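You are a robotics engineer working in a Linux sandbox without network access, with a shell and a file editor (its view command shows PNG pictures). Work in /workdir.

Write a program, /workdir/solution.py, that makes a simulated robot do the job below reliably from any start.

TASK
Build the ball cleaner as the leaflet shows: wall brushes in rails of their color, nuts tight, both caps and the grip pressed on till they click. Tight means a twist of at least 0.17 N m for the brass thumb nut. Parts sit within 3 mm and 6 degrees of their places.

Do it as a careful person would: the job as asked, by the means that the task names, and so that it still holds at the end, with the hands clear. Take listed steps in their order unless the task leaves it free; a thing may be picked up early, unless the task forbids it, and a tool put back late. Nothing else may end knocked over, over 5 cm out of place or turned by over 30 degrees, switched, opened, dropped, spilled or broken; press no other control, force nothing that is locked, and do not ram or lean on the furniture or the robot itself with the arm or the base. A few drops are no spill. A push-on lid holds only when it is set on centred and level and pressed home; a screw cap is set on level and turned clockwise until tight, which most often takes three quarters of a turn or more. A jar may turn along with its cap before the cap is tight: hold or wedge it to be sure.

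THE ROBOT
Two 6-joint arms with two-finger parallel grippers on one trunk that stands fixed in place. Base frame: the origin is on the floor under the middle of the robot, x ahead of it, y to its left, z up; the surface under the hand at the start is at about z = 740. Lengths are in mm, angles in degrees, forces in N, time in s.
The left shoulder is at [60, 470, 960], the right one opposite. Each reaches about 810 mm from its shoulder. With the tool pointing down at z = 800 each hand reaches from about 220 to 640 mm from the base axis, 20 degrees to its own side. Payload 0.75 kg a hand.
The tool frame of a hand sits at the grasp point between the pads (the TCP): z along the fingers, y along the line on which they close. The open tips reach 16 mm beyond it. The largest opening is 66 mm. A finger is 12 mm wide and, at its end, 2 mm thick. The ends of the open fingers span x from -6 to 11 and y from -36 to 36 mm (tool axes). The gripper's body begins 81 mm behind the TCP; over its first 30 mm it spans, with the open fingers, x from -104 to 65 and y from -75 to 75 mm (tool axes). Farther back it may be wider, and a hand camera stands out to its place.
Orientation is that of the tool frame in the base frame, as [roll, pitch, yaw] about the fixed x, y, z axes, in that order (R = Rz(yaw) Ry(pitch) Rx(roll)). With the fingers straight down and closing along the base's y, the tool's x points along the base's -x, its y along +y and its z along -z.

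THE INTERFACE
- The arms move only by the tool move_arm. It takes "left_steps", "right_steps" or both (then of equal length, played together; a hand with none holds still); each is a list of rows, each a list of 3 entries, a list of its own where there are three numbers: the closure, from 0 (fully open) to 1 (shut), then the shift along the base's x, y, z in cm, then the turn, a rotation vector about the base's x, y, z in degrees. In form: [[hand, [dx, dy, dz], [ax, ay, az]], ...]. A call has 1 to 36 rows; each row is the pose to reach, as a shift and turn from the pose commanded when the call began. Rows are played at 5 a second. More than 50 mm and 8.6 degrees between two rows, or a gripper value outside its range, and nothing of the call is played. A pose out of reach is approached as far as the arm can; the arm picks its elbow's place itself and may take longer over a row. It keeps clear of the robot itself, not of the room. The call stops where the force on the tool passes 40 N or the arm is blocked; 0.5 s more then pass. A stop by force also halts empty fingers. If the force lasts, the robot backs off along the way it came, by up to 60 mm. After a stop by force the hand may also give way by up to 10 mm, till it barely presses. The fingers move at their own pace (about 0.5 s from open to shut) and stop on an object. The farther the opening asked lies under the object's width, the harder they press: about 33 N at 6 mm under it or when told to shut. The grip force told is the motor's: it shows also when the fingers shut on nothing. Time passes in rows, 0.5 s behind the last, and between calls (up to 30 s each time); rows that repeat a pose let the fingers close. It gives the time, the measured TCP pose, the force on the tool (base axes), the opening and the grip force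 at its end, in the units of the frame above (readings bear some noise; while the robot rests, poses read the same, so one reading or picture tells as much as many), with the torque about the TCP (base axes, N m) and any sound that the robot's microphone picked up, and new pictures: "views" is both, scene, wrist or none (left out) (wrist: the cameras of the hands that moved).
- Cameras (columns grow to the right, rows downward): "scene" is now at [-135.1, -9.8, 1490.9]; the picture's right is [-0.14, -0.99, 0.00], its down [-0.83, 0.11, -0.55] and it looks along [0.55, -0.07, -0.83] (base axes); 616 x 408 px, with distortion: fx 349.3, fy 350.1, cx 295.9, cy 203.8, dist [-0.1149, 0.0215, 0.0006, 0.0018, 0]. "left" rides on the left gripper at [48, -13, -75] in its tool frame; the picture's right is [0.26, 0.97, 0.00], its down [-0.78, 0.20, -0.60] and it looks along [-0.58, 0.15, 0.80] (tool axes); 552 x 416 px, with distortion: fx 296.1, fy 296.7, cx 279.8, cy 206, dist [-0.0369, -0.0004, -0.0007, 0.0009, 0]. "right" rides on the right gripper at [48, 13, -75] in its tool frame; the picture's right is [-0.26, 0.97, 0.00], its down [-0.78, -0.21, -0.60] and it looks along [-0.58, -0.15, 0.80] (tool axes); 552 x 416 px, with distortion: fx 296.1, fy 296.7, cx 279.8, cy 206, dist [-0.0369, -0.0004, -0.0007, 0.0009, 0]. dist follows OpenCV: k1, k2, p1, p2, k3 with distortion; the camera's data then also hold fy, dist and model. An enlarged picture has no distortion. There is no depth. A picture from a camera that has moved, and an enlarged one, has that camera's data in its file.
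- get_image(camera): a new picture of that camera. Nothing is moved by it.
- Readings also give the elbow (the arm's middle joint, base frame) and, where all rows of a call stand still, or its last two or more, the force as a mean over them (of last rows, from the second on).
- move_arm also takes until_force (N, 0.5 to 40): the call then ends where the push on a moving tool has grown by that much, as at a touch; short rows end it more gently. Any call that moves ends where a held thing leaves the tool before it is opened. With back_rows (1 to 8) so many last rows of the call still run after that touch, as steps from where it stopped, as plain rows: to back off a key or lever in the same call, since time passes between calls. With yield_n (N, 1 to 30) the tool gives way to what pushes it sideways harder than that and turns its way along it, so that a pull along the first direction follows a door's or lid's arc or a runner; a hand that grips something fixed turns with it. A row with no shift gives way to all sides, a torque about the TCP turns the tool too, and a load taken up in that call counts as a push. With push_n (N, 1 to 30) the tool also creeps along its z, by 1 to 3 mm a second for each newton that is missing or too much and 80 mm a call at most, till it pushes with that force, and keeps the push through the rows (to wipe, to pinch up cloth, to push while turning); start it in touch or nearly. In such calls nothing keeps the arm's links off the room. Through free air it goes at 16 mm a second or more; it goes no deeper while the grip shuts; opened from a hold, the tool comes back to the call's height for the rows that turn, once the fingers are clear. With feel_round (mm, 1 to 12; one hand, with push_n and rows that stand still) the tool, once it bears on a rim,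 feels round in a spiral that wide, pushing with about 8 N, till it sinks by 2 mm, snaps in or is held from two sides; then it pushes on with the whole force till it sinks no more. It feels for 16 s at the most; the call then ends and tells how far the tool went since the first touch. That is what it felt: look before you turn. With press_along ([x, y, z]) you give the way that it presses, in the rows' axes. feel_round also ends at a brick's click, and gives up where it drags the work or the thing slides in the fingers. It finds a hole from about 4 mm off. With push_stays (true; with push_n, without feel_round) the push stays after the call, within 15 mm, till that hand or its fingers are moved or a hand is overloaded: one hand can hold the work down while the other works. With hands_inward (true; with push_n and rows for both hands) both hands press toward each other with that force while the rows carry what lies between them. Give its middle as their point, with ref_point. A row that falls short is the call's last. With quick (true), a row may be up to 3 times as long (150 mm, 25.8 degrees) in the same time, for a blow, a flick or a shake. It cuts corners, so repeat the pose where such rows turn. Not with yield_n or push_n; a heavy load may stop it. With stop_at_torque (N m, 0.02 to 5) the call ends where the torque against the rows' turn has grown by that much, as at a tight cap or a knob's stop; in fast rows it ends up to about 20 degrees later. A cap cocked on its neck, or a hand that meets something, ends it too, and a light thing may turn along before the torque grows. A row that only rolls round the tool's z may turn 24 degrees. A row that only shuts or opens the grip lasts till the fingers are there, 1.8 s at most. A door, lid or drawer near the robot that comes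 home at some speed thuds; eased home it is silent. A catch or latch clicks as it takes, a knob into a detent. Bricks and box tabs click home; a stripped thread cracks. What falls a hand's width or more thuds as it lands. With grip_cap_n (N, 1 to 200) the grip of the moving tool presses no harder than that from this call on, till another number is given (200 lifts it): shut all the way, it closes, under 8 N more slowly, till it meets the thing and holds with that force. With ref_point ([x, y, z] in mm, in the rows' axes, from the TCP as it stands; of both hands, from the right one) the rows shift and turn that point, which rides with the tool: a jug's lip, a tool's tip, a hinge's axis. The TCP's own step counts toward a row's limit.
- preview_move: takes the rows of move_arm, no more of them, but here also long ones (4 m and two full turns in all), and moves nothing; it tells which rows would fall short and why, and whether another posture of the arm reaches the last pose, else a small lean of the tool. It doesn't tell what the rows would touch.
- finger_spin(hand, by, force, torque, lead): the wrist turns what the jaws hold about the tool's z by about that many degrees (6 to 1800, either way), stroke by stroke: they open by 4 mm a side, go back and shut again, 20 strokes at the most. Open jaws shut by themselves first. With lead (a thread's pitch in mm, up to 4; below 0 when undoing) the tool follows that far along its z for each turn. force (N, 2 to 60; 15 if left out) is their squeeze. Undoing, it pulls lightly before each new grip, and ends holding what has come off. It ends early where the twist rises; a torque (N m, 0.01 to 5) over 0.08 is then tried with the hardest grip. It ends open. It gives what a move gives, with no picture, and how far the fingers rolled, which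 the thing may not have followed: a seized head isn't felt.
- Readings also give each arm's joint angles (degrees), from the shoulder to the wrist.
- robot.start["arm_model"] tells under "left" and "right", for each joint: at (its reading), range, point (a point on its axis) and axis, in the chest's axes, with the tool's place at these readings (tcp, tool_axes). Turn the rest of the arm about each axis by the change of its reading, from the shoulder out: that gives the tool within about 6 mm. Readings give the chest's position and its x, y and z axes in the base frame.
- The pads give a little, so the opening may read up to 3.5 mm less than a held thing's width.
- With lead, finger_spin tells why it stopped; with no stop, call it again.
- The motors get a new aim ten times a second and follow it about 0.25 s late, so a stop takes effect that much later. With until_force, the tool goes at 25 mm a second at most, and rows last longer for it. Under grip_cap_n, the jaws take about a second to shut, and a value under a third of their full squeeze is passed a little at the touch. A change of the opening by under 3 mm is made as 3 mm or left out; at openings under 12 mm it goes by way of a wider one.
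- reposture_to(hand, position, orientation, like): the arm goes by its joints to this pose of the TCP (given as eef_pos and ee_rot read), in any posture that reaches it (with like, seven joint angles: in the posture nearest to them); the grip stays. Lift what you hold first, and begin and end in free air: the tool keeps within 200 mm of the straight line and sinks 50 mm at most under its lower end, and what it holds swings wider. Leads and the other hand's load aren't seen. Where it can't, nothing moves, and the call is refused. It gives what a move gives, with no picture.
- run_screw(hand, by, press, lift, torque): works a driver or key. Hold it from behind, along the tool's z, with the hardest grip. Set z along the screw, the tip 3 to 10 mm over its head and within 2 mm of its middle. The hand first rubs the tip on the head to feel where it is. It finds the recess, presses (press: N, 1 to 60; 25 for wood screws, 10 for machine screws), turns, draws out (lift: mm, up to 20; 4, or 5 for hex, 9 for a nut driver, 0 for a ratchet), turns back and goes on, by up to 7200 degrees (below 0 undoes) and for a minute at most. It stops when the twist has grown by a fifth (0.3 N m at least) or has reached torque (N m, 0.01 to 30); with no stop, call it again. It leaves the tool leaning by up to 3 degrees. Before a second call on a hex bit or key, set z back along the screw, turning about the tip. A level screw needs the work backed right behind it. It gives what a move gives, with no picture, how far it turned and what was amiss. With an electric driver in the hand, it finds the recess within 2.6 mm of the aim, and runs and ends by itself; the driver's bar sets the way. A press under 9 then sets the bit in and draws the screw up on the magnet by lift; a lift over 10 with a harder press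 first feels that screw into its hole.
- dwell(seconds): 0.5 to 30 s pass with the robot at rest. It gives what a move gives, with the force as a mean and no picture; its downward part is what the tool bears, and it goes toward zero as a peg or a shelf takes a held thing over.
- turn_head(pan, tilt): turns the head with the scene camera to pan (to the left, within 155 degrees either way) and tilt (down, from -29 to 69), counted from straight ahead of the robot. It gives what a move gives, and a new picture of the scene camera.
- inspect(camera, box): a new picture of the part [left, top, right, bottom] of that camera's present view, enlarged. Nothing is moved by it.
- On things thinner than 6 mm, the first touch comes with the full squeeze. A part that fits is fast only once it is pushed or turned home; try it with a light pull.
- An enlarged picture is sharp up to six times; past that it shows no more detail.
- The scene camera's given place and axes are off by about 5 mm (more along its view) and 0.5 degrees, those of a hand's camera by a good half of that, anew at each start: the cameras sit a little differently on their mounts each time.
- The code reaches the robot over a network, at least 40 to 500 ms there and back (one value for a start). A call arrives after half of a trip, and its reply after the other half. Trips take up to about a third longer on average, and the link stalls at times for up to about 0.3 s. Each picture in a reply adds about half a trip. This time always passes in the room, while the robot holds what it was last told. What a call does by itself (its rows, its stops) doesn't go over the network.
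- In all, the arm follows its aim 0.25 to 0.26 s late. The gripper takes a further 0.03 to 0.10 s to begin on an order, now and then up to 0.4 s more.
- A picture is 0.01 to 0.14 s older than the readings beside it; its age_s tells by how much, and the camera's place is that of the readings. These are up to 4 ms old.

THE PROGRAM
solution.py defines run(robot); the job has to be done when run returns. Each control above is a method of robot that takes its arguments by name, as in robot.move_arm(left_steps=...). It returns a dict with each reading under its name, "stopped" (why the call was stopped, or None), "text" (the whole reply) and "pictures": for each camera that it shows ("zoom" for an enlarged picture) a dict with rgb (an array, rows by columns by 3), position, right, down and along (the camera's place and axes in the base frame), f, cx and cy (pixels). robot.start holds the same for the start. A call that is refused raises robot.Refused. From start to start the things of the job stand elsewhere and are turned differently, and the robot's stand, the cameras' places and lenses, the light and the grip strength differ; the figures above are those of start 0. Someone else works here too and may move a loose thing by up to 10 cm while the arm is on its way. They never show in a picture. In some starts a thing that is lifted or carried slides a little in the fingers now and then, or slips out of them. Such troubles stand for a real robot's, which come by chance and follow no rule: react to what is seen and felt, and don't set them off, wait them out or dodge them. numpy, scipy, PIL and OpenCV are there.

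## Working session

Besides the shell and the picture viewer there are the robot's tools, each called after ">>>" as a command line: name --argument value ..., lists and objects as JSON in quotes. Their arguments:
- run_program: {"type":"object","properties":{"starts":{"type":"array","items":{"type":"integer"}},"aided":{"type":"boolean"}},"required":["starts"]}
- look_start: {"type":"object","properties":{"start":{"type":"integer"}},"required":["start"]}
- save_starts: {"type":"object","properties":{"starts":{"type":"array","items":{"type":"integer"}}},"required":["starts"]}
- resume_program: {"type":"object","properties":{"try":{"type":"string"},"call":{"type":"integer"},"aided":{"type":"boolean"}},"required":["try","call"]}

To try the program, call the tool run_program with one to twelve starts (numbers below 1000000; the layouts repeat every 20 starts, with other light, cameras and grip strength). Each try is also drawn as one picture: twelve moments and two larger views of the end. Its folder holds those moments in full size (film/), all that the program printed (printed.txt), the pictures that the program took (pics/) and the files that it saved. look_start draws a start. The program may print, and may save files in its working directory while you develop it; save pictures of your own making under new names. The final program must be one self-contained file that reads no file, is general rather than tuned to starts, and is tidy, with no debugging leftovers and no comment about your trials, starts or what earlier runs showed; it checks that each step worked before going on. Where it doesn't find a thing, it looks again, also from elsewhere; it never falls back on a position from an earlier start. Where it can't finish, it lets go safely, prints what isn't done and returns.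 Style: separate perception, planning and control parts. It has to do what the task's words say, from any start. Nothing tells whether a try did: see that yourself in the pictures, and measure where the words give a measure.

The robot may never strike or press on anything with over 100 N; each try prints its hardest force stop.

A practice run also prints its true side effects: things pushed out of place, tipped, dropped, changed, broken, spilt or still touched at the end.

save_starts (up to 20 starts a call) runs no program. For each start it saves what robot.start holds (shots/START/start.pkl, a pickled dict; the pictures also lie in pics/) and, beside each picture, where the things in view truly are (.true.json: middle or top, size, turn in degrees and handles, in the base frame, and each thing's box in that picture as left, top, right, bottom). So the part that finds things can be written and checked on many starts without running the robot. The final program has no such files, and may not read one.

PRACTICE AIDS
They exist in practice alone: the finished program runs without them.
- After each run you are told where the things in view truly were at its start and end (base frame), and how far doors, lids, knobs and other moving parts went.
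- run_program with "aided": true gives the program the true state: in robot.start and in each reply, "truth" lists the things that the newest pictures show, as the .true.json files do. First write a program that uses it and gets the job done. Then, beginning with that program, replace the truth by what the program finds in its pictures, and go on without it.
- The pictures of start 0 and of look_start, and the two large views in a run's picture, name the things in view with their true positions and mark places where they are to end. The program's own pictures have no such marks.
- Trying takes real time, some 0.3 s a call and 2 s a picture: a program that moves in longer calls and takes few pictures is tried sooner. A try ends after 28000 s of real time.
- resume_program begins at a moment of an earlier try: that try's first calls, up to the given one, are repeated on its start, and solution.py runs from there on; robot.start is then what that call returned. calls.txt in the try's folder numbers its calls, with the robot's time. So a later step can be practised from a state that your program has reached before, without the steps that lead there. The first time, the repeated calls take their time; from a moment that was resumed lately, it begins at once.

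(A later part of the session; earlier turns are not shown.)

```bash
cd /workdir; cut -c1-170 runs/009_start0/say.txt | grep -v "fit scene" | sed 's/ sd \[.*//' | sed -n 5,90p
```

```text
[5 5.6] missing []
[6 28.7] move l dq [ 60.5  54.4 -60.8  12.   -3.1 -36.1] err [ 0.41  0.54 -0.43 -0.17  0.17  0.67] mm [-2.5 -2.7 -3.2] F [-7.1  8.3 -0.2]
[7 28.7]   fit left tub share 0.74 n 505 twist [ 8.8 -9.1  2.4 -0.6 -1.   1.1]
[8 31.2] move l dq [-0.   3.2  0.3  0.1 -5.1 -0.1] err [ 0.03  0.23 -0.08  0.04  0.58 -0.26] mm [-1.9  1.1 -2.1] F [-5.6  6.5  1.1]
[9 32.4] move l dq [-0.  -0.2  0.1 -0.  -0.6  0.3] err [-0.08  0.27 -0.11 -0.19 -0.15  0.12] mm [ 1.4  0.7 -2.2] F [ 2.4 -2.3 -2.9]
[10 32.4]   fit left tub share 0.69 n 488 twist [-0.  -1.4 -0.2  0.  -0.1 -0.2]
[11 34.7] move l dq [ 0.2  1.8  1.2  0.5 -3.  -1. ] err [-0.2  -0.57 -0.21 -0.06 -0.23  0.27] mm [ 4.  -0.8  7. ] F [ 1.5 -1.1  1.7]
[12 36.1] move l dq [ 0.2  0.6  0.2  0.1  0.2 -0.3] err [ 0.07  0.04  0.36  0.18 -0.04 -0.4 ] mm [-2.1  0.5 -2.2] F [-0.8  2.1  2.1]
[13 37.4] move l dq [-0.1 -0.  -0.4 -0.2  0.   0.4] err [-0.03  0.04 -0.28 -0.04 -0.03  0.02] mm [ 1.3 -0.7  1.2] F [ 4.7 -4.5 -2.3]
[14 38.6] move l dq [ 0.  -0.   0.3  0.   0.  -0. ] err [-0.02 -0.03 -0.2  -0.02  0.29  0.11] mm [0.2 0.1 1.2] F [ 3.3 -4.3 -1.8]
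[15 40.2] grip left 0 -> 8.7 32.4 [-0.6 -0.2 -0.2]
[16 44.2] move l dq [ 20.7 -14.8  28.3  -5.8 -18.2  30. ] err [-4.   -0.04 -0.13 -1.22 -0.62  0.43] mm [37.5 13.   1.3] F [14.2 -4.2 -0.6] CONTACT
[17 46.5] drag [22.01  9.02  1.28] [16.   0.5  2.3] [ 3.42 -0.55  0.36  0.86  0.38 -0.13] [ 4.68  0.38  0.79  0.24  0.66 -0.96]
[18 48.1] relax [12.55  6.74  1.31] [-2.6 -0.6  3.9] [-0.92  0.16 -0.27 -0.49 -0.12 -0.03] [-0.83  0.94  0.46  0.16 -0.59 -0.3 ]
[19 49.8] grip left 40 -> 39.7 0.1 [-2.2  3.9 -0.6]
[20 51.6] move l dq [-0.  -3.9 -1.9 -0.6  5.7  0.8] err [-0.07  0.26  0.16  0.12 -0.16  0.17] mm [ 0.   0.9 -3. ] F [ 0.1  0.  -4.8]
[21 51.6]   fit left tub share 0.71 n 519 twist [-9.7 -0.2 -0.6  0.   0.1  3.4]
[21 51.6] tub [333.64   1.3  738.86] 8.382790289398196
[21 51.6] CHECKPOINT drag call 21
[21 51.6] ===== floor brush
[22 57.5] move l dq [-54.2  19.3 -29.4  -5.3  24.6  21.6] err [-0.47 -0.48  0.38 -0.07 -0.17 -0.19] mm [0.7 4.7 2.7] F [-0.8  0.1  1.4]
[23 57.5]   fit left board+ share 0.67 n 427 twist [ 1.8  2.5  2.3  0.   0.5 -0.4]
[23 57.5]   fit left floor brush share 0.83 n 73 twist [ 0.3  0.1  0.3 -0.1 -0.   0. ]
[24 59.8] move l dq [ 0.8  1.5  2.  -0.1 -3.8  0.2] err [ 0.38  0.36 -0.55 -0.03  0.2   0.18] mm [ 0.5 -3.7 -0.7] F [1.1 0.4 1.6]
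[25 61.0] move l dq [-0.4 -0.4  0.6  0.  -0.2 -0.2] err [ 0.08  0.3  -0.13 -0.12  0.23 -0.1 ] mm [-1.  -0.2 -2.2] F [ 9.9 -3.5 -3.2]
[26 61.0]   fit left board+ share 0.69 n 413 twist [ 0.8 -0.4 -1.1  0.  -0.1 -0.1]
[26 61.0]   fit left floor brush share 0.84 n 83 twist [ 0.1  0.  -0.1  0.  -0.   0. ]
[27 63.1] move l dq [-0.1  1.2  0.7  0.1 -2.1  0. ] err [-0.   -0.4   0.61  0.16 -0.27 -0.01] mm [-1.2 -0.3  0.9] F [-0.9  0.2  2.6]
[28 64.3] move l dq [-0.   0.4 -0.6 -0.2  0.3  0. ] err [-0.04  0.09 -0.12 -0.05 -0.03 -0.08] mm [ 0.6  0.5 -0.3] F [-9.6  2.   1.6]
[29 66.0] grip left 0 -> 21.5 32.9 [-9.3  1.6  1.9]
[30 67.8] move l dq [-0.  -2.7 -0.8 -0.   3.5  0. ] err [ 0.05  0.53 -0.18  0.13  0.06  0.06] mm [-0.8 -0.8 -4.2] F [ 1.3 -0.9 -4.4]
[31 67.8]   fit left floor brush share 0.81 n 69 twist [-0.1  0.2 -0.   0.4  0.1 -0. ]
[31 67.8] in hand [0.72 0.01 0.22 0.34 0.   0.17]
[32 73.4] move l dq [ 48.7  -4.9   1.7  -0.2   3.1 106.7] err [ 0.31 -0.26 -0.68 -0.55  0.87  0.02] mm [-0.5 -1.3  5.9] F [ 1.7 -0.3  2.5]
[33 73.4]   fit left tub share 0.77 n 213 twist [-0.6 -0.7 -1.3 -0.5  0.6 -0.1]
[33 73.4]   fit left floor brush share 0.67 n 68 twist [-0.3  0.2 -0.1  0.2  0.3 -0. ]
[34 75.7] move l dq [-0.8  1.3  2.   1.7 -3.4 -0.8] err [-0.19 -0.12  0.57  0.32 -0.68  0.26] mm [ 0.5  0.6 -1.6] F [ 0.  -1.9  2.2]
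[35 77.0] move l dq [ 0.2  0.1 -0.6 -0.3  0.7 -0.3] err [-0.02 -0.08  0.11 -0.17  0.22 -0.11] mm [0.  1.3 0.3] F [-4.4  8.8 -0.5]
[36 78.2] move l dq [ 0.   0.1 -0.1  0.2 -0.2  0.1] err [ 0.02  0.47 -0.85 -0.04  0.68  0.09] mm [ 0.4 -0.8 -0.3] F [-5.6  8.6 -0.6]
[37 78.2]   fit left tub share 0.70 n 253 twist [-0.4  0.2 -0.1  0.  -0.  -0. ]
[37 78.2]   fit left floor brush share 0.78 n 67 twist [-0.2  0.1  0.   0.2  0.2 -0. ]
[38 80.1] move l dq [-0.1 -0.4  1.   0.3 -0.8 -0.2] err [-0.07  0.09 -0.36  0.08  0.21 -0.02] mm [ 0.8 -0.6  0.9] F [ 4.1 -9.4 -0.2]
[39 81.3] move l dq [ 0.1 -0.1  0.4 -0.1 -0.2  0. ] err [-0.06  0.    0.38 -0.04 -0.51 -0.07] mm [ 0.5  0.5 -1.9] F [  6.3 -10.2  -2.8]
[40 82.6] move l dq [ 0.1 -0.  -0.4  0.   0.5  0.1] err [ 0.   -0.05  0.06 -0.12 -0.    0.21] mm [0.2 0.3 0.2] F [-1.7  3.9 -2.1]
[41 85.6] move l dq [-0.   3.7  1.5  0.2 -5.2 -0.3] err [ 0.02 -0.63  0.52 -0.09 -0.12  0.06] mm [-0.2  0.6  3.5] F [-2.5  3.6  3.9] CONTACT
[41 85.6] height -0.5582157653643662 [-0.36 -0.34 -0.56  0.24 -0.03  0.01]
[42 85.6]   fit left tub share 0.62 n 256 twist [-0.1  0.1  0.1  0.   0.1  0.1]
[42 85.6]   fit left floor brush share 0.67 n 62 twist [-0.2  0.1 -0.2  0.2  0.1  0. ]
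[42 85.6] seen [-0.35 -0.17 -0.69  0.42  0.07 -0.11]
[43 88.2] grip left 29.5 -> 29.4 0.1 [-5.4  7.2  2.5]
[44 90.4] move l dq [-0.  -5.  -2.6 -0.   7.6  0.1] err [-0.02 -0.02  0.29 -0.02 -0.03 -0.16] mm [-0.4  1.2 -1.3] F [ 0.2  0.  -3.3]
[45 90.4]   fit left tub+ share 0.68 n 397 twist [ 0.3 -0.  -0.5 -0.  -0.1 -0.1]
[45 90.4]   fit left floor brush share 0.71 n 75 twist [-0.6  0.  -1.9  1.1 -0.4 -0. ]
[45 90.4] released [-0.48  0.04 -1.76  1.08 -0.4  -0.01]
[45 90.4] CHECKPOINT floor_brush call 45
[45 90.4] ===== red wall brush
[46 94.1] move l dq [-19.  -19.5  34.9 -17.3 -28.7 -55. ] err [-0.16 -0.14 -0.52  0.74  0.13 -0.81] mm [ 1.7 -1.9  3.4] F [-0.5 -0.7  2.2]
[47 94.1]   fit left board+ share 0.76 n 575 twist [-1.   0.4  0.6  0.1  0.1 -0.3]
[47 94.1]   fit left red wall brush share 0.87 n 88 twist [-0.6  0.   0.9 -0.2  0.1 -0.3]
[48 96.3] move l dq [ 0.   2.4  1.9 -1.6 -4.   1.5] err [ 0.   -0.02  0.27 -0.37 -0.25  0.26] mm [-0.1  0.9 -0.8] F [ 1.3 -1.8  1.8]
[49 96.3]   fit left board+ share 0.77 n 477 twist [-0.2 -0.   0.4  0.   0.   0.1]
[49 96.3]   fit left red wall brush share 0.81 n 89 twist [-0.4 -0.2  0.5 -0.1  0.  -0.1]
[50 98.4] move l dq [-0.   1.8  0.3 -0.4 -2.1  0.7] err [ 0.02 -0.17  0.09 -0.28  0.16  0.38] mm [-0.1  0.8  1. ] F [ 1.4 -1.   2.8]
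[51 100.0] grip left 0 -> 38.8 32.8 [-1.3 -0.4  2.8]
[52 101.7] move l dq [-0.  -2.4 -0.8  1.1  3.1 -1.5] err [-0.    0.23 -0.24  0.63  0.54 -0.76] mm [-1.4 -0.1 -1.4] F [ 0.6 -1.1 -4.4]
[53 101.7]   fit left red wall brush share 0.91 n 73 twist [ 0.5 -0.7  0.9 -0.6 -1.5  0. ]
[53 101.7] in hand [ 0.92 -0.64  0.27 -0.62 -1.43  0.  ]
[55 111.5] move l dq [  19.9   14.4  -37.8   23.3   50.2 -208.1] err [ 0.19  0.45 -1.07 -0.14  1.05  0.07] mm [-0.7 -0.9  1.6] F [ 0.5 -1.   1.9]
[56 111.5]   fit left tub+ share 0.80 n 250 twist [-1.6  0.4 -0.6  0.1  0.2  0. ]
[56 111.5]   fit left red wall brush share 0.97 n 73 twist [-0.4 -0.1  0.4 -0.1  0.  -0.1]
[57 113.6] move l dq [-0.2  0.4  2.7  0.3 -3.3 -0.1] err [-0.12 -0.09  0.18  0.15 -0.13 -0.11] mm [ 0.3  0.4 -0. ] F [-0.1 -0.3  2.5]
[58 113.6]   fit left tub+ share 0.78 n 267 twist [-0.1 -0.1 -0.2 -0.1  0.  -0. ]
[58 113.6]   fit left red wall brush share 0.95 n 73 twist [-0.3 -0.1  0.3 -0.   0.1  0. ]
[59 115.4] move l dq [ 0.1  0.1 -0.  -0.1 -0.1  0. ] err [-0.03  0.14  0.12  0.05 -0.07  0.12] mm [-0.2  0.5 -1.7] F [-3.2  7.5 -1. ]
[60 116.7] move l dq [ 0.  -0.1 -0.1 -0.1  0.1 -0.1] err [-0.04  0.08  0.05 -0.2   0.06  0.03] mm [ 0.6  1.  -0.9] F [ 1.1 -2.5 -4.1]
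[61 117.9] move l dq [ 0.  -0.1 -0.   0.2 -0.1 -0. ] err [-0.01 -0.   -0.06  0.26  0.05  0.07] mm [-0.6 -0.5  0.4] F [ 0.2 -1.1 -3.3]
[62 119.1] move l dq [ 0.   0.   0.1 -0.3 -0.  -0.1] err [ 0.01 -0.02  0.3  -0.13 -0.34 -0.13] mm [ 0.2  0.4 -1.5] F [ 1.3 -2.4  0. ]
[63 122.2] move l dq [-0.   3.2  2.8  0.2 -5.9 -0.6] err [-0.59 -2.28 -1.44  0.07  0.82  0.4 ] mm [ 8.9 -5.6 26.4] F [ 1.6 -0.9 22.3] CONTACT
[63 122.2] height 32.45890365873129 [-13.45   0.57  32.46   1.15   2.62   0.91]
[64 131.1]    >> move_arm stopped in row 3 (left hand): it sank and bears again, or is held from two sides; the commanded pose is now the measured one the left tool went 
[64 131.1] felt [-3.59 -0.12 23.46  0.98 -0.03 -1.74] [ 0.6 -1.9  1.5] [-0.16  0.33  0.3   0.29  0.19 -0.29]
[65 131.1]   fit left tub+ share 0.80 n 220 twist [-0.1 -0.3 -0.1 -0.2  0.   0. ]
[65 131.1]   fit left red wall brush share 0.39 n 75 twist [-0.1  0.2 -1.1 -0.2 -0.5  0.1]
[65 131.1] seen [-3.55 -0.31 23.41  0.8  -0.26 -1.66]
[66 133.3] grip left 46.8 -> 46.7 0.0 [ 0.1 -2.2 -0.3]
[67 135.0] move l dq [-0.  -1.9 -2.3  0.   4.2  0.5] err [-0.04  0.07 -0.31 -0.25 -0.11  0.44] mm [ 1.9 -0.8  0.5] F [ 0.7 -1.3 -4. ]
```

```bash
cd /workdir; ls; wc -l src/*.py dev/*.py; cat build.sh; cat src/a_geometry.py src/b_parts.py
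```

```text
__pycache__
build.sh
dev
pics
runs
shots
solution.py
src
start0
tool_layouts.py
   285 src/a_geometry.py
   117 src/b_parts.py
   245 src/c_vision.py
   216 src/d_belief.py
   179 src/e_scene.py
   177 src/f_control.py
   137 src/g_skills.py
    88 dev/base.py
    22 dev/c1.py
    19 dev/c2.py
    38 dev/common.py
    14 dev/crop.py
    49 dev/dims.py
    16 dev/e1.py
    21 dev/e2.py
    17 dev/e3.py
    26 dev/e4.py
     8 dev/fing.py
    60 dev/harness.py
    33 dev/k1.py
    22 dev/k2.py
    15 dev/k3.py
    20 dev/k4.py
     9 dev/m1.py
    31 dev/m2.py
    43 dev/m3.py
     8 dev/m4.py
    11 dev/m5.py
    18 dev/m6.py
    27 dev/m7.py
     6 dev/m8.py
    25 dev/m9.py
    14 dev/mont.py
    18 dev/off.py
    18 dev/util.py
    12 dev/x1.py
    46 dev/x2.py
    42 dev/x3.py
  2152 total
#!/bin/bash
# build.sh [dev script]: concatenates the sources into solution.py
cd /workdir
if [ -n "$1" ]; then cat src/*.py dev/harness.py dev/common.py "$@" > solution.py; else cat src/*.py > solution.py; fi
python3 -m py_compile solution.py
"""Builds the ball cleaner from its leaflet with two soft arms and three cameras.

Lengths are in mm, angles in degrees, and poses are 4 x 4 matrices in the base frame.
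"""
from collections import namedtuple

import cv2
import numpy as np
from scipy.linalg import block_diag
from scipy.spatial import ConvexHull
from scipy.spatial.transform import Rotation

# =============================================================================
# Geometry: poses and solid shapes
# =============================================================================


def turn(vector):
    """Rotation matrix of a rotation vector."""
    return cv2.Rodrigues(np.radians(np.asarray(vector, float)))[0]


def turn_vector(rotation):
    return Rotation.from_matrix(rotation).as_rotvec(degrees=True)


def pose(position=(0, 0, 0), rotation=None):
    matrix = np.eye(4)
    matrix[:3, 3] = position
    if rotation is not None:
        matrix[:3, :3] = rotation
    return matrix


def upright(x=0.0, y=0.0, z=0.0, yaw=0.0):
    return pose((x, y, z), turn((0, 0, yaw)))


def inverse(matrix):
    return pose(-matrix[:3, :3].T @ matrix[:3, 3], matrix[:3, :3].T)


def apply(matrix, points):
    return np.asarray(points, float) @ matrix[:3, :3].T + matrix[:3, 3]


def twist_pose(twist):
    """Pose of six numbers: a shift and a rotation vector."""
    return pose(twist[:3], turn(twist[3:]))


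def pose_twist(matrix):
    return np.r_[matrix[:3, 3], turn_vector(matrix[:3, :3])]


def adjoint(matrix):
    """Takes a small twist of the frame `matrix` to the frame that it is given in."""
    rotation = matrix[:3, :3]
    result = np.kron(np.eye(2), rotation)
    result[:3, 3:] = np.radians(np.cross(matrix[:3, 3], rotation.T).T)
    return result


def spread(*sigmas):
    """Covariance of independent errors."""
    return np.diag(np.square(np.array(sigmas, float)))


def yaw_of(matrix):
    return np.degrees(np.arctan2(matrix[1, 0] - matrix[0, 1], matrix[0, 0] + matrix[1, 1]))


def tilt_of(matrix):
    return np.degrees(np.arccos(np.clip(matrix[2, 2], -1, 1)))


def wrap(angle, period=360.0):
    return (angle + period / 2) % period - period / 2


def polar(radius, angle):
    return radius * np.cos(np.radians(angle)), radius * np.sin(np.radians(angle))


def along(start, end, step):
    """Evenly spaced points inside a line, with its direction at each."""
    start, end = np.asarray(start, float), np.asarray(end, float)
    length = np.linalg.norm(end - start)
    count = max(1, round(length / step))
    points = start + np.outer((np.arange(count) + 0.5) / count, end - start)
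    return points, np.tile((end - start) / length, (count, 1))


UP = np.array([0.0, 0.0, 1.0])


class Round:
    """An upright cylinder or cone; without a colour it is a hole."""

    def __init__(self, radius, low, high, colour=None, at=(0, 0), top_radius=None, edges=True):
        self.radii = (radius, radius if top_radius is None else top_radius)
        self.low, self.high, self.colour, self.edges = low, high, colour, edges
        self.at = np.array(at, float)
        self.bounds = (np.r_[self.at - max(self.radii), low], np.r_[self.at + max(self.radii), high])

    def radius_at(self, z):
        return np.interp(z, (self.low, self.high), self.radii)

    def holds(self, x, y, z):
        near = np.hypot(x - self.at[0], y - self.at[1]) <= self.radius_at(z)
        return near & (z >= self.low) & (z <= self.high)

    def corners(self, step):
        """Points on its edges, each with the normals of the two faces that meet there."""
        for z, radius in zip((self.low, self.high), self.radii):
            count = max(12, round(2 * np.pi * radius / step))
            out = np.c_[(*polar(1, np.arange(count) * 360 / count), np.zeros(count))]
            yield np.r_[self.at, z] + radius * out, out, np.tile(UP, (count, 1))

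    def flanks(self, step):
        """Points on its axis with their radii, from which its outline is found."""
        points = along((*self.at, self.low), (*self.at, self.high), step)[0]
        return np.c_[points, self.radius_at(points[:, 2])]


class Prism:
    """An upright prism on a convex outline; without a colour it is a hole."""

    def __init__(self, outline, low, high, colour=None, edges=True):
        outline = np.array(outline, float)
        self.outline = outline[ConvexHull(outline).vertices]
        self.low, self.high, self.colour, self.edges = low, high, colour, edges
        sides = np.roll(self.outline, -1, axis=0) - self.outline
        self.normals = np.c_[sides[:, 1], -sides[:, 0], np.zeros(len(sides))]
        self.normals /= np.linalg.norm(self.normals, axis=1, keepdims=True)
        self.bounds = (np.r_[outline.min(0), low], np.r_[outline.max(0), high])

    def holds(self, x, y, z):
        within = True
        for corner, normal in zip(self.outline, self.normals):
            within = within & ((x - corner[0]) * normal[0] + (y - corner[1]) * normal[1] <= 0)
        return within & (z >= self.low) & (z <= self.high)

    def corners(self, step):
        for i, (corner, normal) in enumerate(zip(self.outline, self.normals)):
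            following = self.outline[(i + 1) % len(self.outline)]
            lines = [((*corner, z), (*following, z), UP) for z in (self.low, self.high)]
            if normal @ self.normals[i - 1] < 0.6:
                lines.append(((*corner, self.low), (*corner, self.high), self.normals[i - 1]))
            for start, end, other in lines:
                points = along(start, end, step)[0]
                yield points, np.tile(normal, (len(points), 1)), np.tile(other, (len(points), 1))

    def flanks(self, step):
        return np.zeros((0, 4))


def block(xs, ys, zs, colour=None, yaw=0.0, edges=True):
    outline = np.array([(x, y) for x in xs for y in ys], float) @ turn((0, 0, yaw))[:2, :2].T
    return Prism(outline, *zs, colour, edges)


def rounded(circles, low, high, colour):
    """A prism drawn tight round some circles, each given as (x, y, radius)."""
    angles = np.arange(0, 360, 15)
    outline = np.vstack([np.c_[polar(radius, angles)] + (x, y) for x, y, radius in circles])
    return Prism(outline, low, high, colour)


class Model:
    """A part made of shapes, added or cut away in their order, with points on its edges."""

    def __init__(self, shapes, step=2.5, cell=0.5):
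        self.shapes, self.cell = shapes, cell
        solids = [shape for shape in shapes if shape.colour]
        self.low = np.min([shape.bounds[0] for shape in solids], axis=0)
        self.high = np.max([shape.bounds[1] for shape in solids], axis=0)
        self.step, self._cells = step, None
        drawn = [shape for shape in shapes if shape.edges]
        found = [corner for shape in drawn for corner in shape.corners(step)]
        points, first, second = (np.vstack(column) for column in zip(*found))
        filled = sum(self.holds(points + 0.2 * (a * first + b * second)).astype(int)
                     for a in (-1, 1) for b in (-1, 1))
        real = filled % 2 == 1
        self.points, self.tangents = points[real], np.cross(first, second)[real]
        self.flanks = np.vstack([np.zeros((0, 4))] + [s.flanks(step) for s in drawn if s.colour])

    def shape_at(self, points):
        """Index of the shape that fills each point, or -1."""
        index = np.full(len(points), -1)
        for i, shape in enumerate(self.shapes):
            index[shape.holds(*points.T)] = i if shape.colour else -1
        return index

    def holds(self, points):
        return self.shape_at(points) >= 0

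    @property
    def cells(self):
        """The part as a grid of shape numbers (0 is empty), to trace lines of sight through."""
        if self._cells is None:
            axes = [np.arange(a + self.cell / 2, b, self.cell) for a, b in zip(self.low, self.high)]
            self._cells = np.zeros([len(axis) for axis in axes], np.uint8)
            for i, shape in enumerate(self.shapes):
                box = tuple(slice(*np.searchsorted(axis, ends))
                            for axis, ends in zip(axes, zip(*shape.bounds)))
                within = shape.holds(*np.ix_(*(axis[span] for axis, span in zip(axes, box))))
                self._cells[box][within] = i + 1 if shape.colour else 0
        return self._cells

    def edges(self, eye):
        """Edge points and their directions, with the outlines of round sides as seen from `eye`."""
        centres, radii = self.flanks[:, :3], self.flanks[:, 3]
        toward = eye[:2] - centres[:, :2]
        bearing = np.degrees(np.arctan2(toward[:, 1], toward[:, 0]))
        half = np.degrees(np.arccos(np.minimum(radii / np.linalg.norm(toward, axis=1), 1)))
        points = [self.points]
        for side in (-1, 1):
            out = np.c_[(*polar(1, bearing + side * half), np.zeros(len(radii)))]
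            rim = centres + out * radii[:, None]
            points.append(rim[~self.holds(rim + 0.3 * out) & self.holds(rim - 0.3 * out)])
        points = np.vstack(points)
        return points, np.vstack([self.tangents, np.tile(UP, (len(points) - len(self.points), 1))])

    def trace(self, starts, ends):
        """Shape numbers met along straight lines, one row for each line."""
        span = ends - starts
        span[np.abs(span) < 1e-9] = 1e-9
        a, b = (self.low - starts) / span, (self.high - starts) / span
        enter = np.maximum(np.minimum(a, b).max(1), 0)
        leave = np.minimum(np.maximum(a, b).min(1), 1)
        crossing = enter < leave
        if not crossing.any():
            return np.zeros((len(starts), 1), np.uint8)
        first = (starts + enter[:, None] * span - self.low)[crossing] / self.cell
        inside = ((leave - enter)[:, None] * span)[crossing] / self.cell
        count = int(np.linalg.norm(inside, axis=1).max() / 1.5) + 1
        shares = (np.arange(count, dtype=np.float32) + 0.5) / count
        index = tuple(np.clip((first[:, k, None] + inside[:, k, None] * shares).astype(int), 0, size - 1)
                      for k, size in enumerate(self.cells.shape))
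        met = np.zeros((len(starts), count), np.uint8)
        met[crossing] = self.cells[index]
        return met

    def surface(self, eye, count):
        """Some points on the faces that are seen from `eye`, with their colours."""
        filled = np.argwhere(self.cells[::2, ::2, ::2])
        inner = self.low + (2 * filled[np.random.default_rng(0).integers(len(filled), size=count)] + 0.5) * self.cell
        toward = (eye - inner) / np.linalg.norm(eye - inner, axis=1, keepdims=True)
        shares = np.arange(0, np.linalg.norm(self.high - self.low), 1.0)
        lines = inner[:, None] + toward[:, None] * shares[::-1, None]
        index = ((lines - self.low) / self.cell).astype(int)
        inside = np.all((lines >= self.low) & (index < self.cells.shape), axis=2)
        met = np.zeros(inside.shape, np.uint8)
        met[inside] = self.cells[tuple(index[inside].T)]
        first = np.arange(count), np.argmax(met > 0, axis=1)
        return lines[first], [self.shapes[number - 1].colour for number in met[first]]

    def hides(self, points, eye):
        toward = eye - points
        starts = points + 3 * self.cell * toward / np.linalg.norm(toward, axis=1, keepdims=True)
        return np.count_nonzero(self.trace(starts, np.tile(eye, (len(points), 1))), axis=1) > 1


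class Wedge:
    """A convex lump of the robot: it hides what lies behind it and has a few sharp edges."""

    def __init__(self, vertices, lines=()):
        self.planes = ConvexHull(np.array(vertices, float)).equations
        sampled = [along(start, end, 1.5) for start, end in lines]
        self.points = np.vstack([np.zeros((0, 3))] + [points for points, _ in sampled])
        self.tangents = np.vstack([np.zeros((0, 3))] + [tangents for _, tangents in sampled])

    def edges(self, eye):
        return self.points, self.tangents

    def hides(self, points, eye):
        height = points @ self.planes[:, :3].T + self.planes[:, 3]
        rate = (eye - points) @ self.planes[:, :3].T
        crossing = -height / np.where(np.abs(rate) < 1e-9, 1e-9, rate)
        enter = np.where(rate < 0, crossing, 0).max(1)
        leave = np.where(rate >= 0, crossing, 1).min(1)
        return np.maximum(enter, 0) < leave


# =============================================================================
# The kit: shapes of the parts, their seats in the leaflet, and the robot's hand
# =============================================================================

STUDS = [polar(88, angle) for angle in (0, 110, -110)]
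RAILS = {45: "blue", -45: "red", -135: "blue", 135: "red"}
PORT = (-46, 0)
CRANK_PIN = (0, -62)
FLOOR, RAIL_TOP, RIM, POST_TOP, STUD_TOP = 18.5, 66, 80, 53, 103


# Each colour beside the table's: its tint, how far that may be off, and its least and most brightness.
Colour = namedtuple("Colour", "tint slack dark bright")
COLOURS = {
    "wood": Colour((1.17, 1.03, 0.81), 0.13, 0.55, 1.2), "cream": Colour((1.05, 1.02, 0.94), 0.09, 1.0, 1.5),
    "black": Colour((1.03, 1.0, 0.97), 0.35, 0.0, 0.4), "grey": Colour((1.05, 1.0, 0.95), 0.18, 0.15, 0.9),
    "steel": Colour((1.04, 1.0, 0.96), 0.17, 0.45, 0.85), "brass": Colour((1.5, 1.12, 0.37), 0.22, 0.3, 0.8),
    "yellow": Colour((1.43, 1.17, 0.4), 0.3, 0.1, 0.6), "orange": Colour((1.73, 0.92, 0.35), 0.25, 0.25, 0.8),
    "red": Colour((1.9, 0.62, 0.48), 0.33, 0.08, 0.7), "blue": Colour((0.52, 0.88, 1.6), 0.42, 0.08, 0.75),
    "teal": Colour((0.47, 1.28, 1.25), 0.27, 0.2, 0.85), "green": Colour((0.66, 1.45, 0.89), 0.18, 0.3, 0.65),
    "dark green": Colour((0.74, 1.31, 0.95), 0.3, 0.05, 0.5),
}


def tub_shapes():
    shapes = [rounded([(x, y, 19) for x in (-76, 76) for y in (-76, 76)], 0, 10, "dark green"),
              Round(74, 10, 75, "dark green"), Round(79, 75, RIM, "dark green"), Round(70, FLOOR, RIM),
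              Round(4, FLOOR, POST_TOP, "dark green")]
    for at in STUDS:
        shapes += [Round(11, 10, RIM, "dark green", at), Round(3, RIM, STUD_TOP - 1.5, "steel", at),
                   Round(3, STUD_TOP - 1.5, STUD_TOP, "steel", at, top_radius=1.8)]
    heights = (FLOOR, RAIL_TOP)
    for angle, colour in RAILS.items():
        shapes += [block((56.25, 68.25), (-24.5, 24.5), heights, colour, angle),
                   block((59.25, 66.25), (-20.5, 20.5), heights, None, angle),
                   block((55, 60), (-16, 16), heights, None, angle)]
    return shapes


def ears(colour):
    return [shape for at in STUDS for shape in (Round(11, 0, 5, colour, at), Round(4.2, 0, 5, None, at))]


def wall_brush(colour, bristles):
    return [block((-3, 3), (-20, 20), (0, 60), colour),
            block((-13, -3), (-12, 12), (4, 48), bristles, edges=False)]


def rotor_shapes():
    paddles = [block((0, 44), (-1.75, 1.75), (1.5, 28), "orange", angle) for angle in (60, 180, -60)]
    return paddles + [Round(10, 0, 31.5, "orange"), Round(6, 31.5, 69, "steel"),
                      block((-4.25, 4.25), (-4.25, 4.25), (69, 80.5), "steel"), Round(3, 80.5, 88, "steel")]


# `period` is the turn after which a thing looks the same again: 0 for a round one.
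Kind = namedtuple("Kind", "model period")
KINDS = {
    "board": Kind(Model([block((-140, 140), (-160, 160), (0, 9), "wood")], 6, 1.5), 180),
    "tub": Kind(Model(tub_shapes(), 3, 1), 360),
    "floor brush": Kind(Model([Round(47, 0, 2.5, "black"), Round(45, 2.5, 13, "yellow", edges=False),
                               Round(11.5, 2.5, 24, "black"), Round(4.4, 0, 24)]), 0),
    "red wall brush": Kind(Model(wall_brush("red", "black")), 360),
    "blue wall brush": Kind(Model(wall_brush("blue", "grey")), 360),
    "rotor": Kind(Model(rotor_shapes()), 360),
    "seal ring": Kind(Model([Round(79, 0, 5, "black"), Round(70, 0, 5)] + ears("black"), 3), 360),
    "lid": Kind(Model([Round(79, 0, 5, "cream"), Round(10, 0, 5), Round(24.5, 5, 17, "cream", PORT),
                       Round(21.5, 0, 17, None, PORT)] + ears("cream"), 3), 360),
    "nut": Kind(Model([Round(6, 0, 7, "brass"), Round(12.5, 7, 17, "brass")], 2), 0),
    "port cap": Kind(Model([Round(29, 0, 11.5, "green"), Round(29, 11.5, 13, "green", top_radius=27.5)]), 0),
    "bushing": Kind(Model([Round(9.5, 0, 7, "teal"), Round(15, 7, 19, "teal"), Round(6.4, 0, 19)], 2), 0),
    "crank": Kind(Model([rounded([(0, 0, 12), (*CRANK_PIN, 9)], 0, 12, "steel"),
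                         block((-4.5, 4.5), (-4.5, 4.5), (0, 12)), Round(3.5, 12, 36, "steel", CRANK_PIN)], 2), 360),
    "shaft cap": Kind(Model([Round(10.3, 0, 13.5, "black"), Round(10.3, 13.5, 15.5, "black", top_radius=7)], 2), 0),
    "grip": Kind(Model([Round(10.5, 0, 30, "red"), Round(12, 30, 37, "red"),
                        Round(12, 37, 40, "red", top_radius=8)], 2), 0),
}
KIT = {"lid": 1, "seal ring": 1, "floor brush": 1, "rotor": 1, "red wall brush": 2, "blue wall brush": 2,
       "port cap": 1, "crank": 1, "grip": 1, "bushing": 1, "nut": 3, "shaft cap": 1}
ON_PEGS = {"seal ring": 12, "lid": 12}


def finger(side):
    """The blade and the root of one finger, from the middle of its pad."""
    def mirrored(points):
        return [(x, side * y, z) for x, y, z in points]

    blade = [(x, y, 17.7) for x in (-2.2, 8.8) for y in (0, 3)]
    blade += [(x, y, -41.3) for x, y in ((21.3, 0), (-21.7, 3), (21.3, 26), (-21.7, 26))]
    lines = (((7.9, 0.3, 16.7), (-1.5, 0.3, 16.7)), ((7.9, 1.5, 16.7), (16.9, 16.9, -24.3)),
             ((-1.5, 0, 16.7), (-15.6, 3.8, -24.3)))
    root = [(x, y, z) for y in (3, 36)
            for x, z in ((19, -35), (27, -41), (32, -54), (32, -79), (-28, -79), (-20, -39))]
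    return Wedge(mirrored(blade), [mirrored(line) for line in lines]), Wedge(mirrored(root))


FINGERS = {side: finger(side) for side in (-1, 1)}


def fingers(width):
    return [(lump, pose((0, side * width / 2, 0))) for side in (-1, 1) for lump in FINGERS[side]]


def box(xs, ys, zs):
    return Wedge([(x, y, z) for x in xs for y in ys for z in zs])


PALM = [box((-104, 65), (-40, 40), (-81, -150)), box((-35, 35), (-75, 75), (-75, -125)),
        box((-40, 40), (-40, 40), (-125, -235))]
DOWN = pose(rotation=np.diag([-1.0, 1.0, -1.0]))
PINCH = np.array([3.0, 0.0, 11.0])


def hand_pose(spot, yaw=0.0, lean=0.0):
    """The tool's pose with the fingers' pinch at a spot; it leans toward its camera."""
    return upright(*spot, yaw) @ pose(rotation=turn((0, -lean, 0))) @ DOWN @ pose(-PINCH)
```

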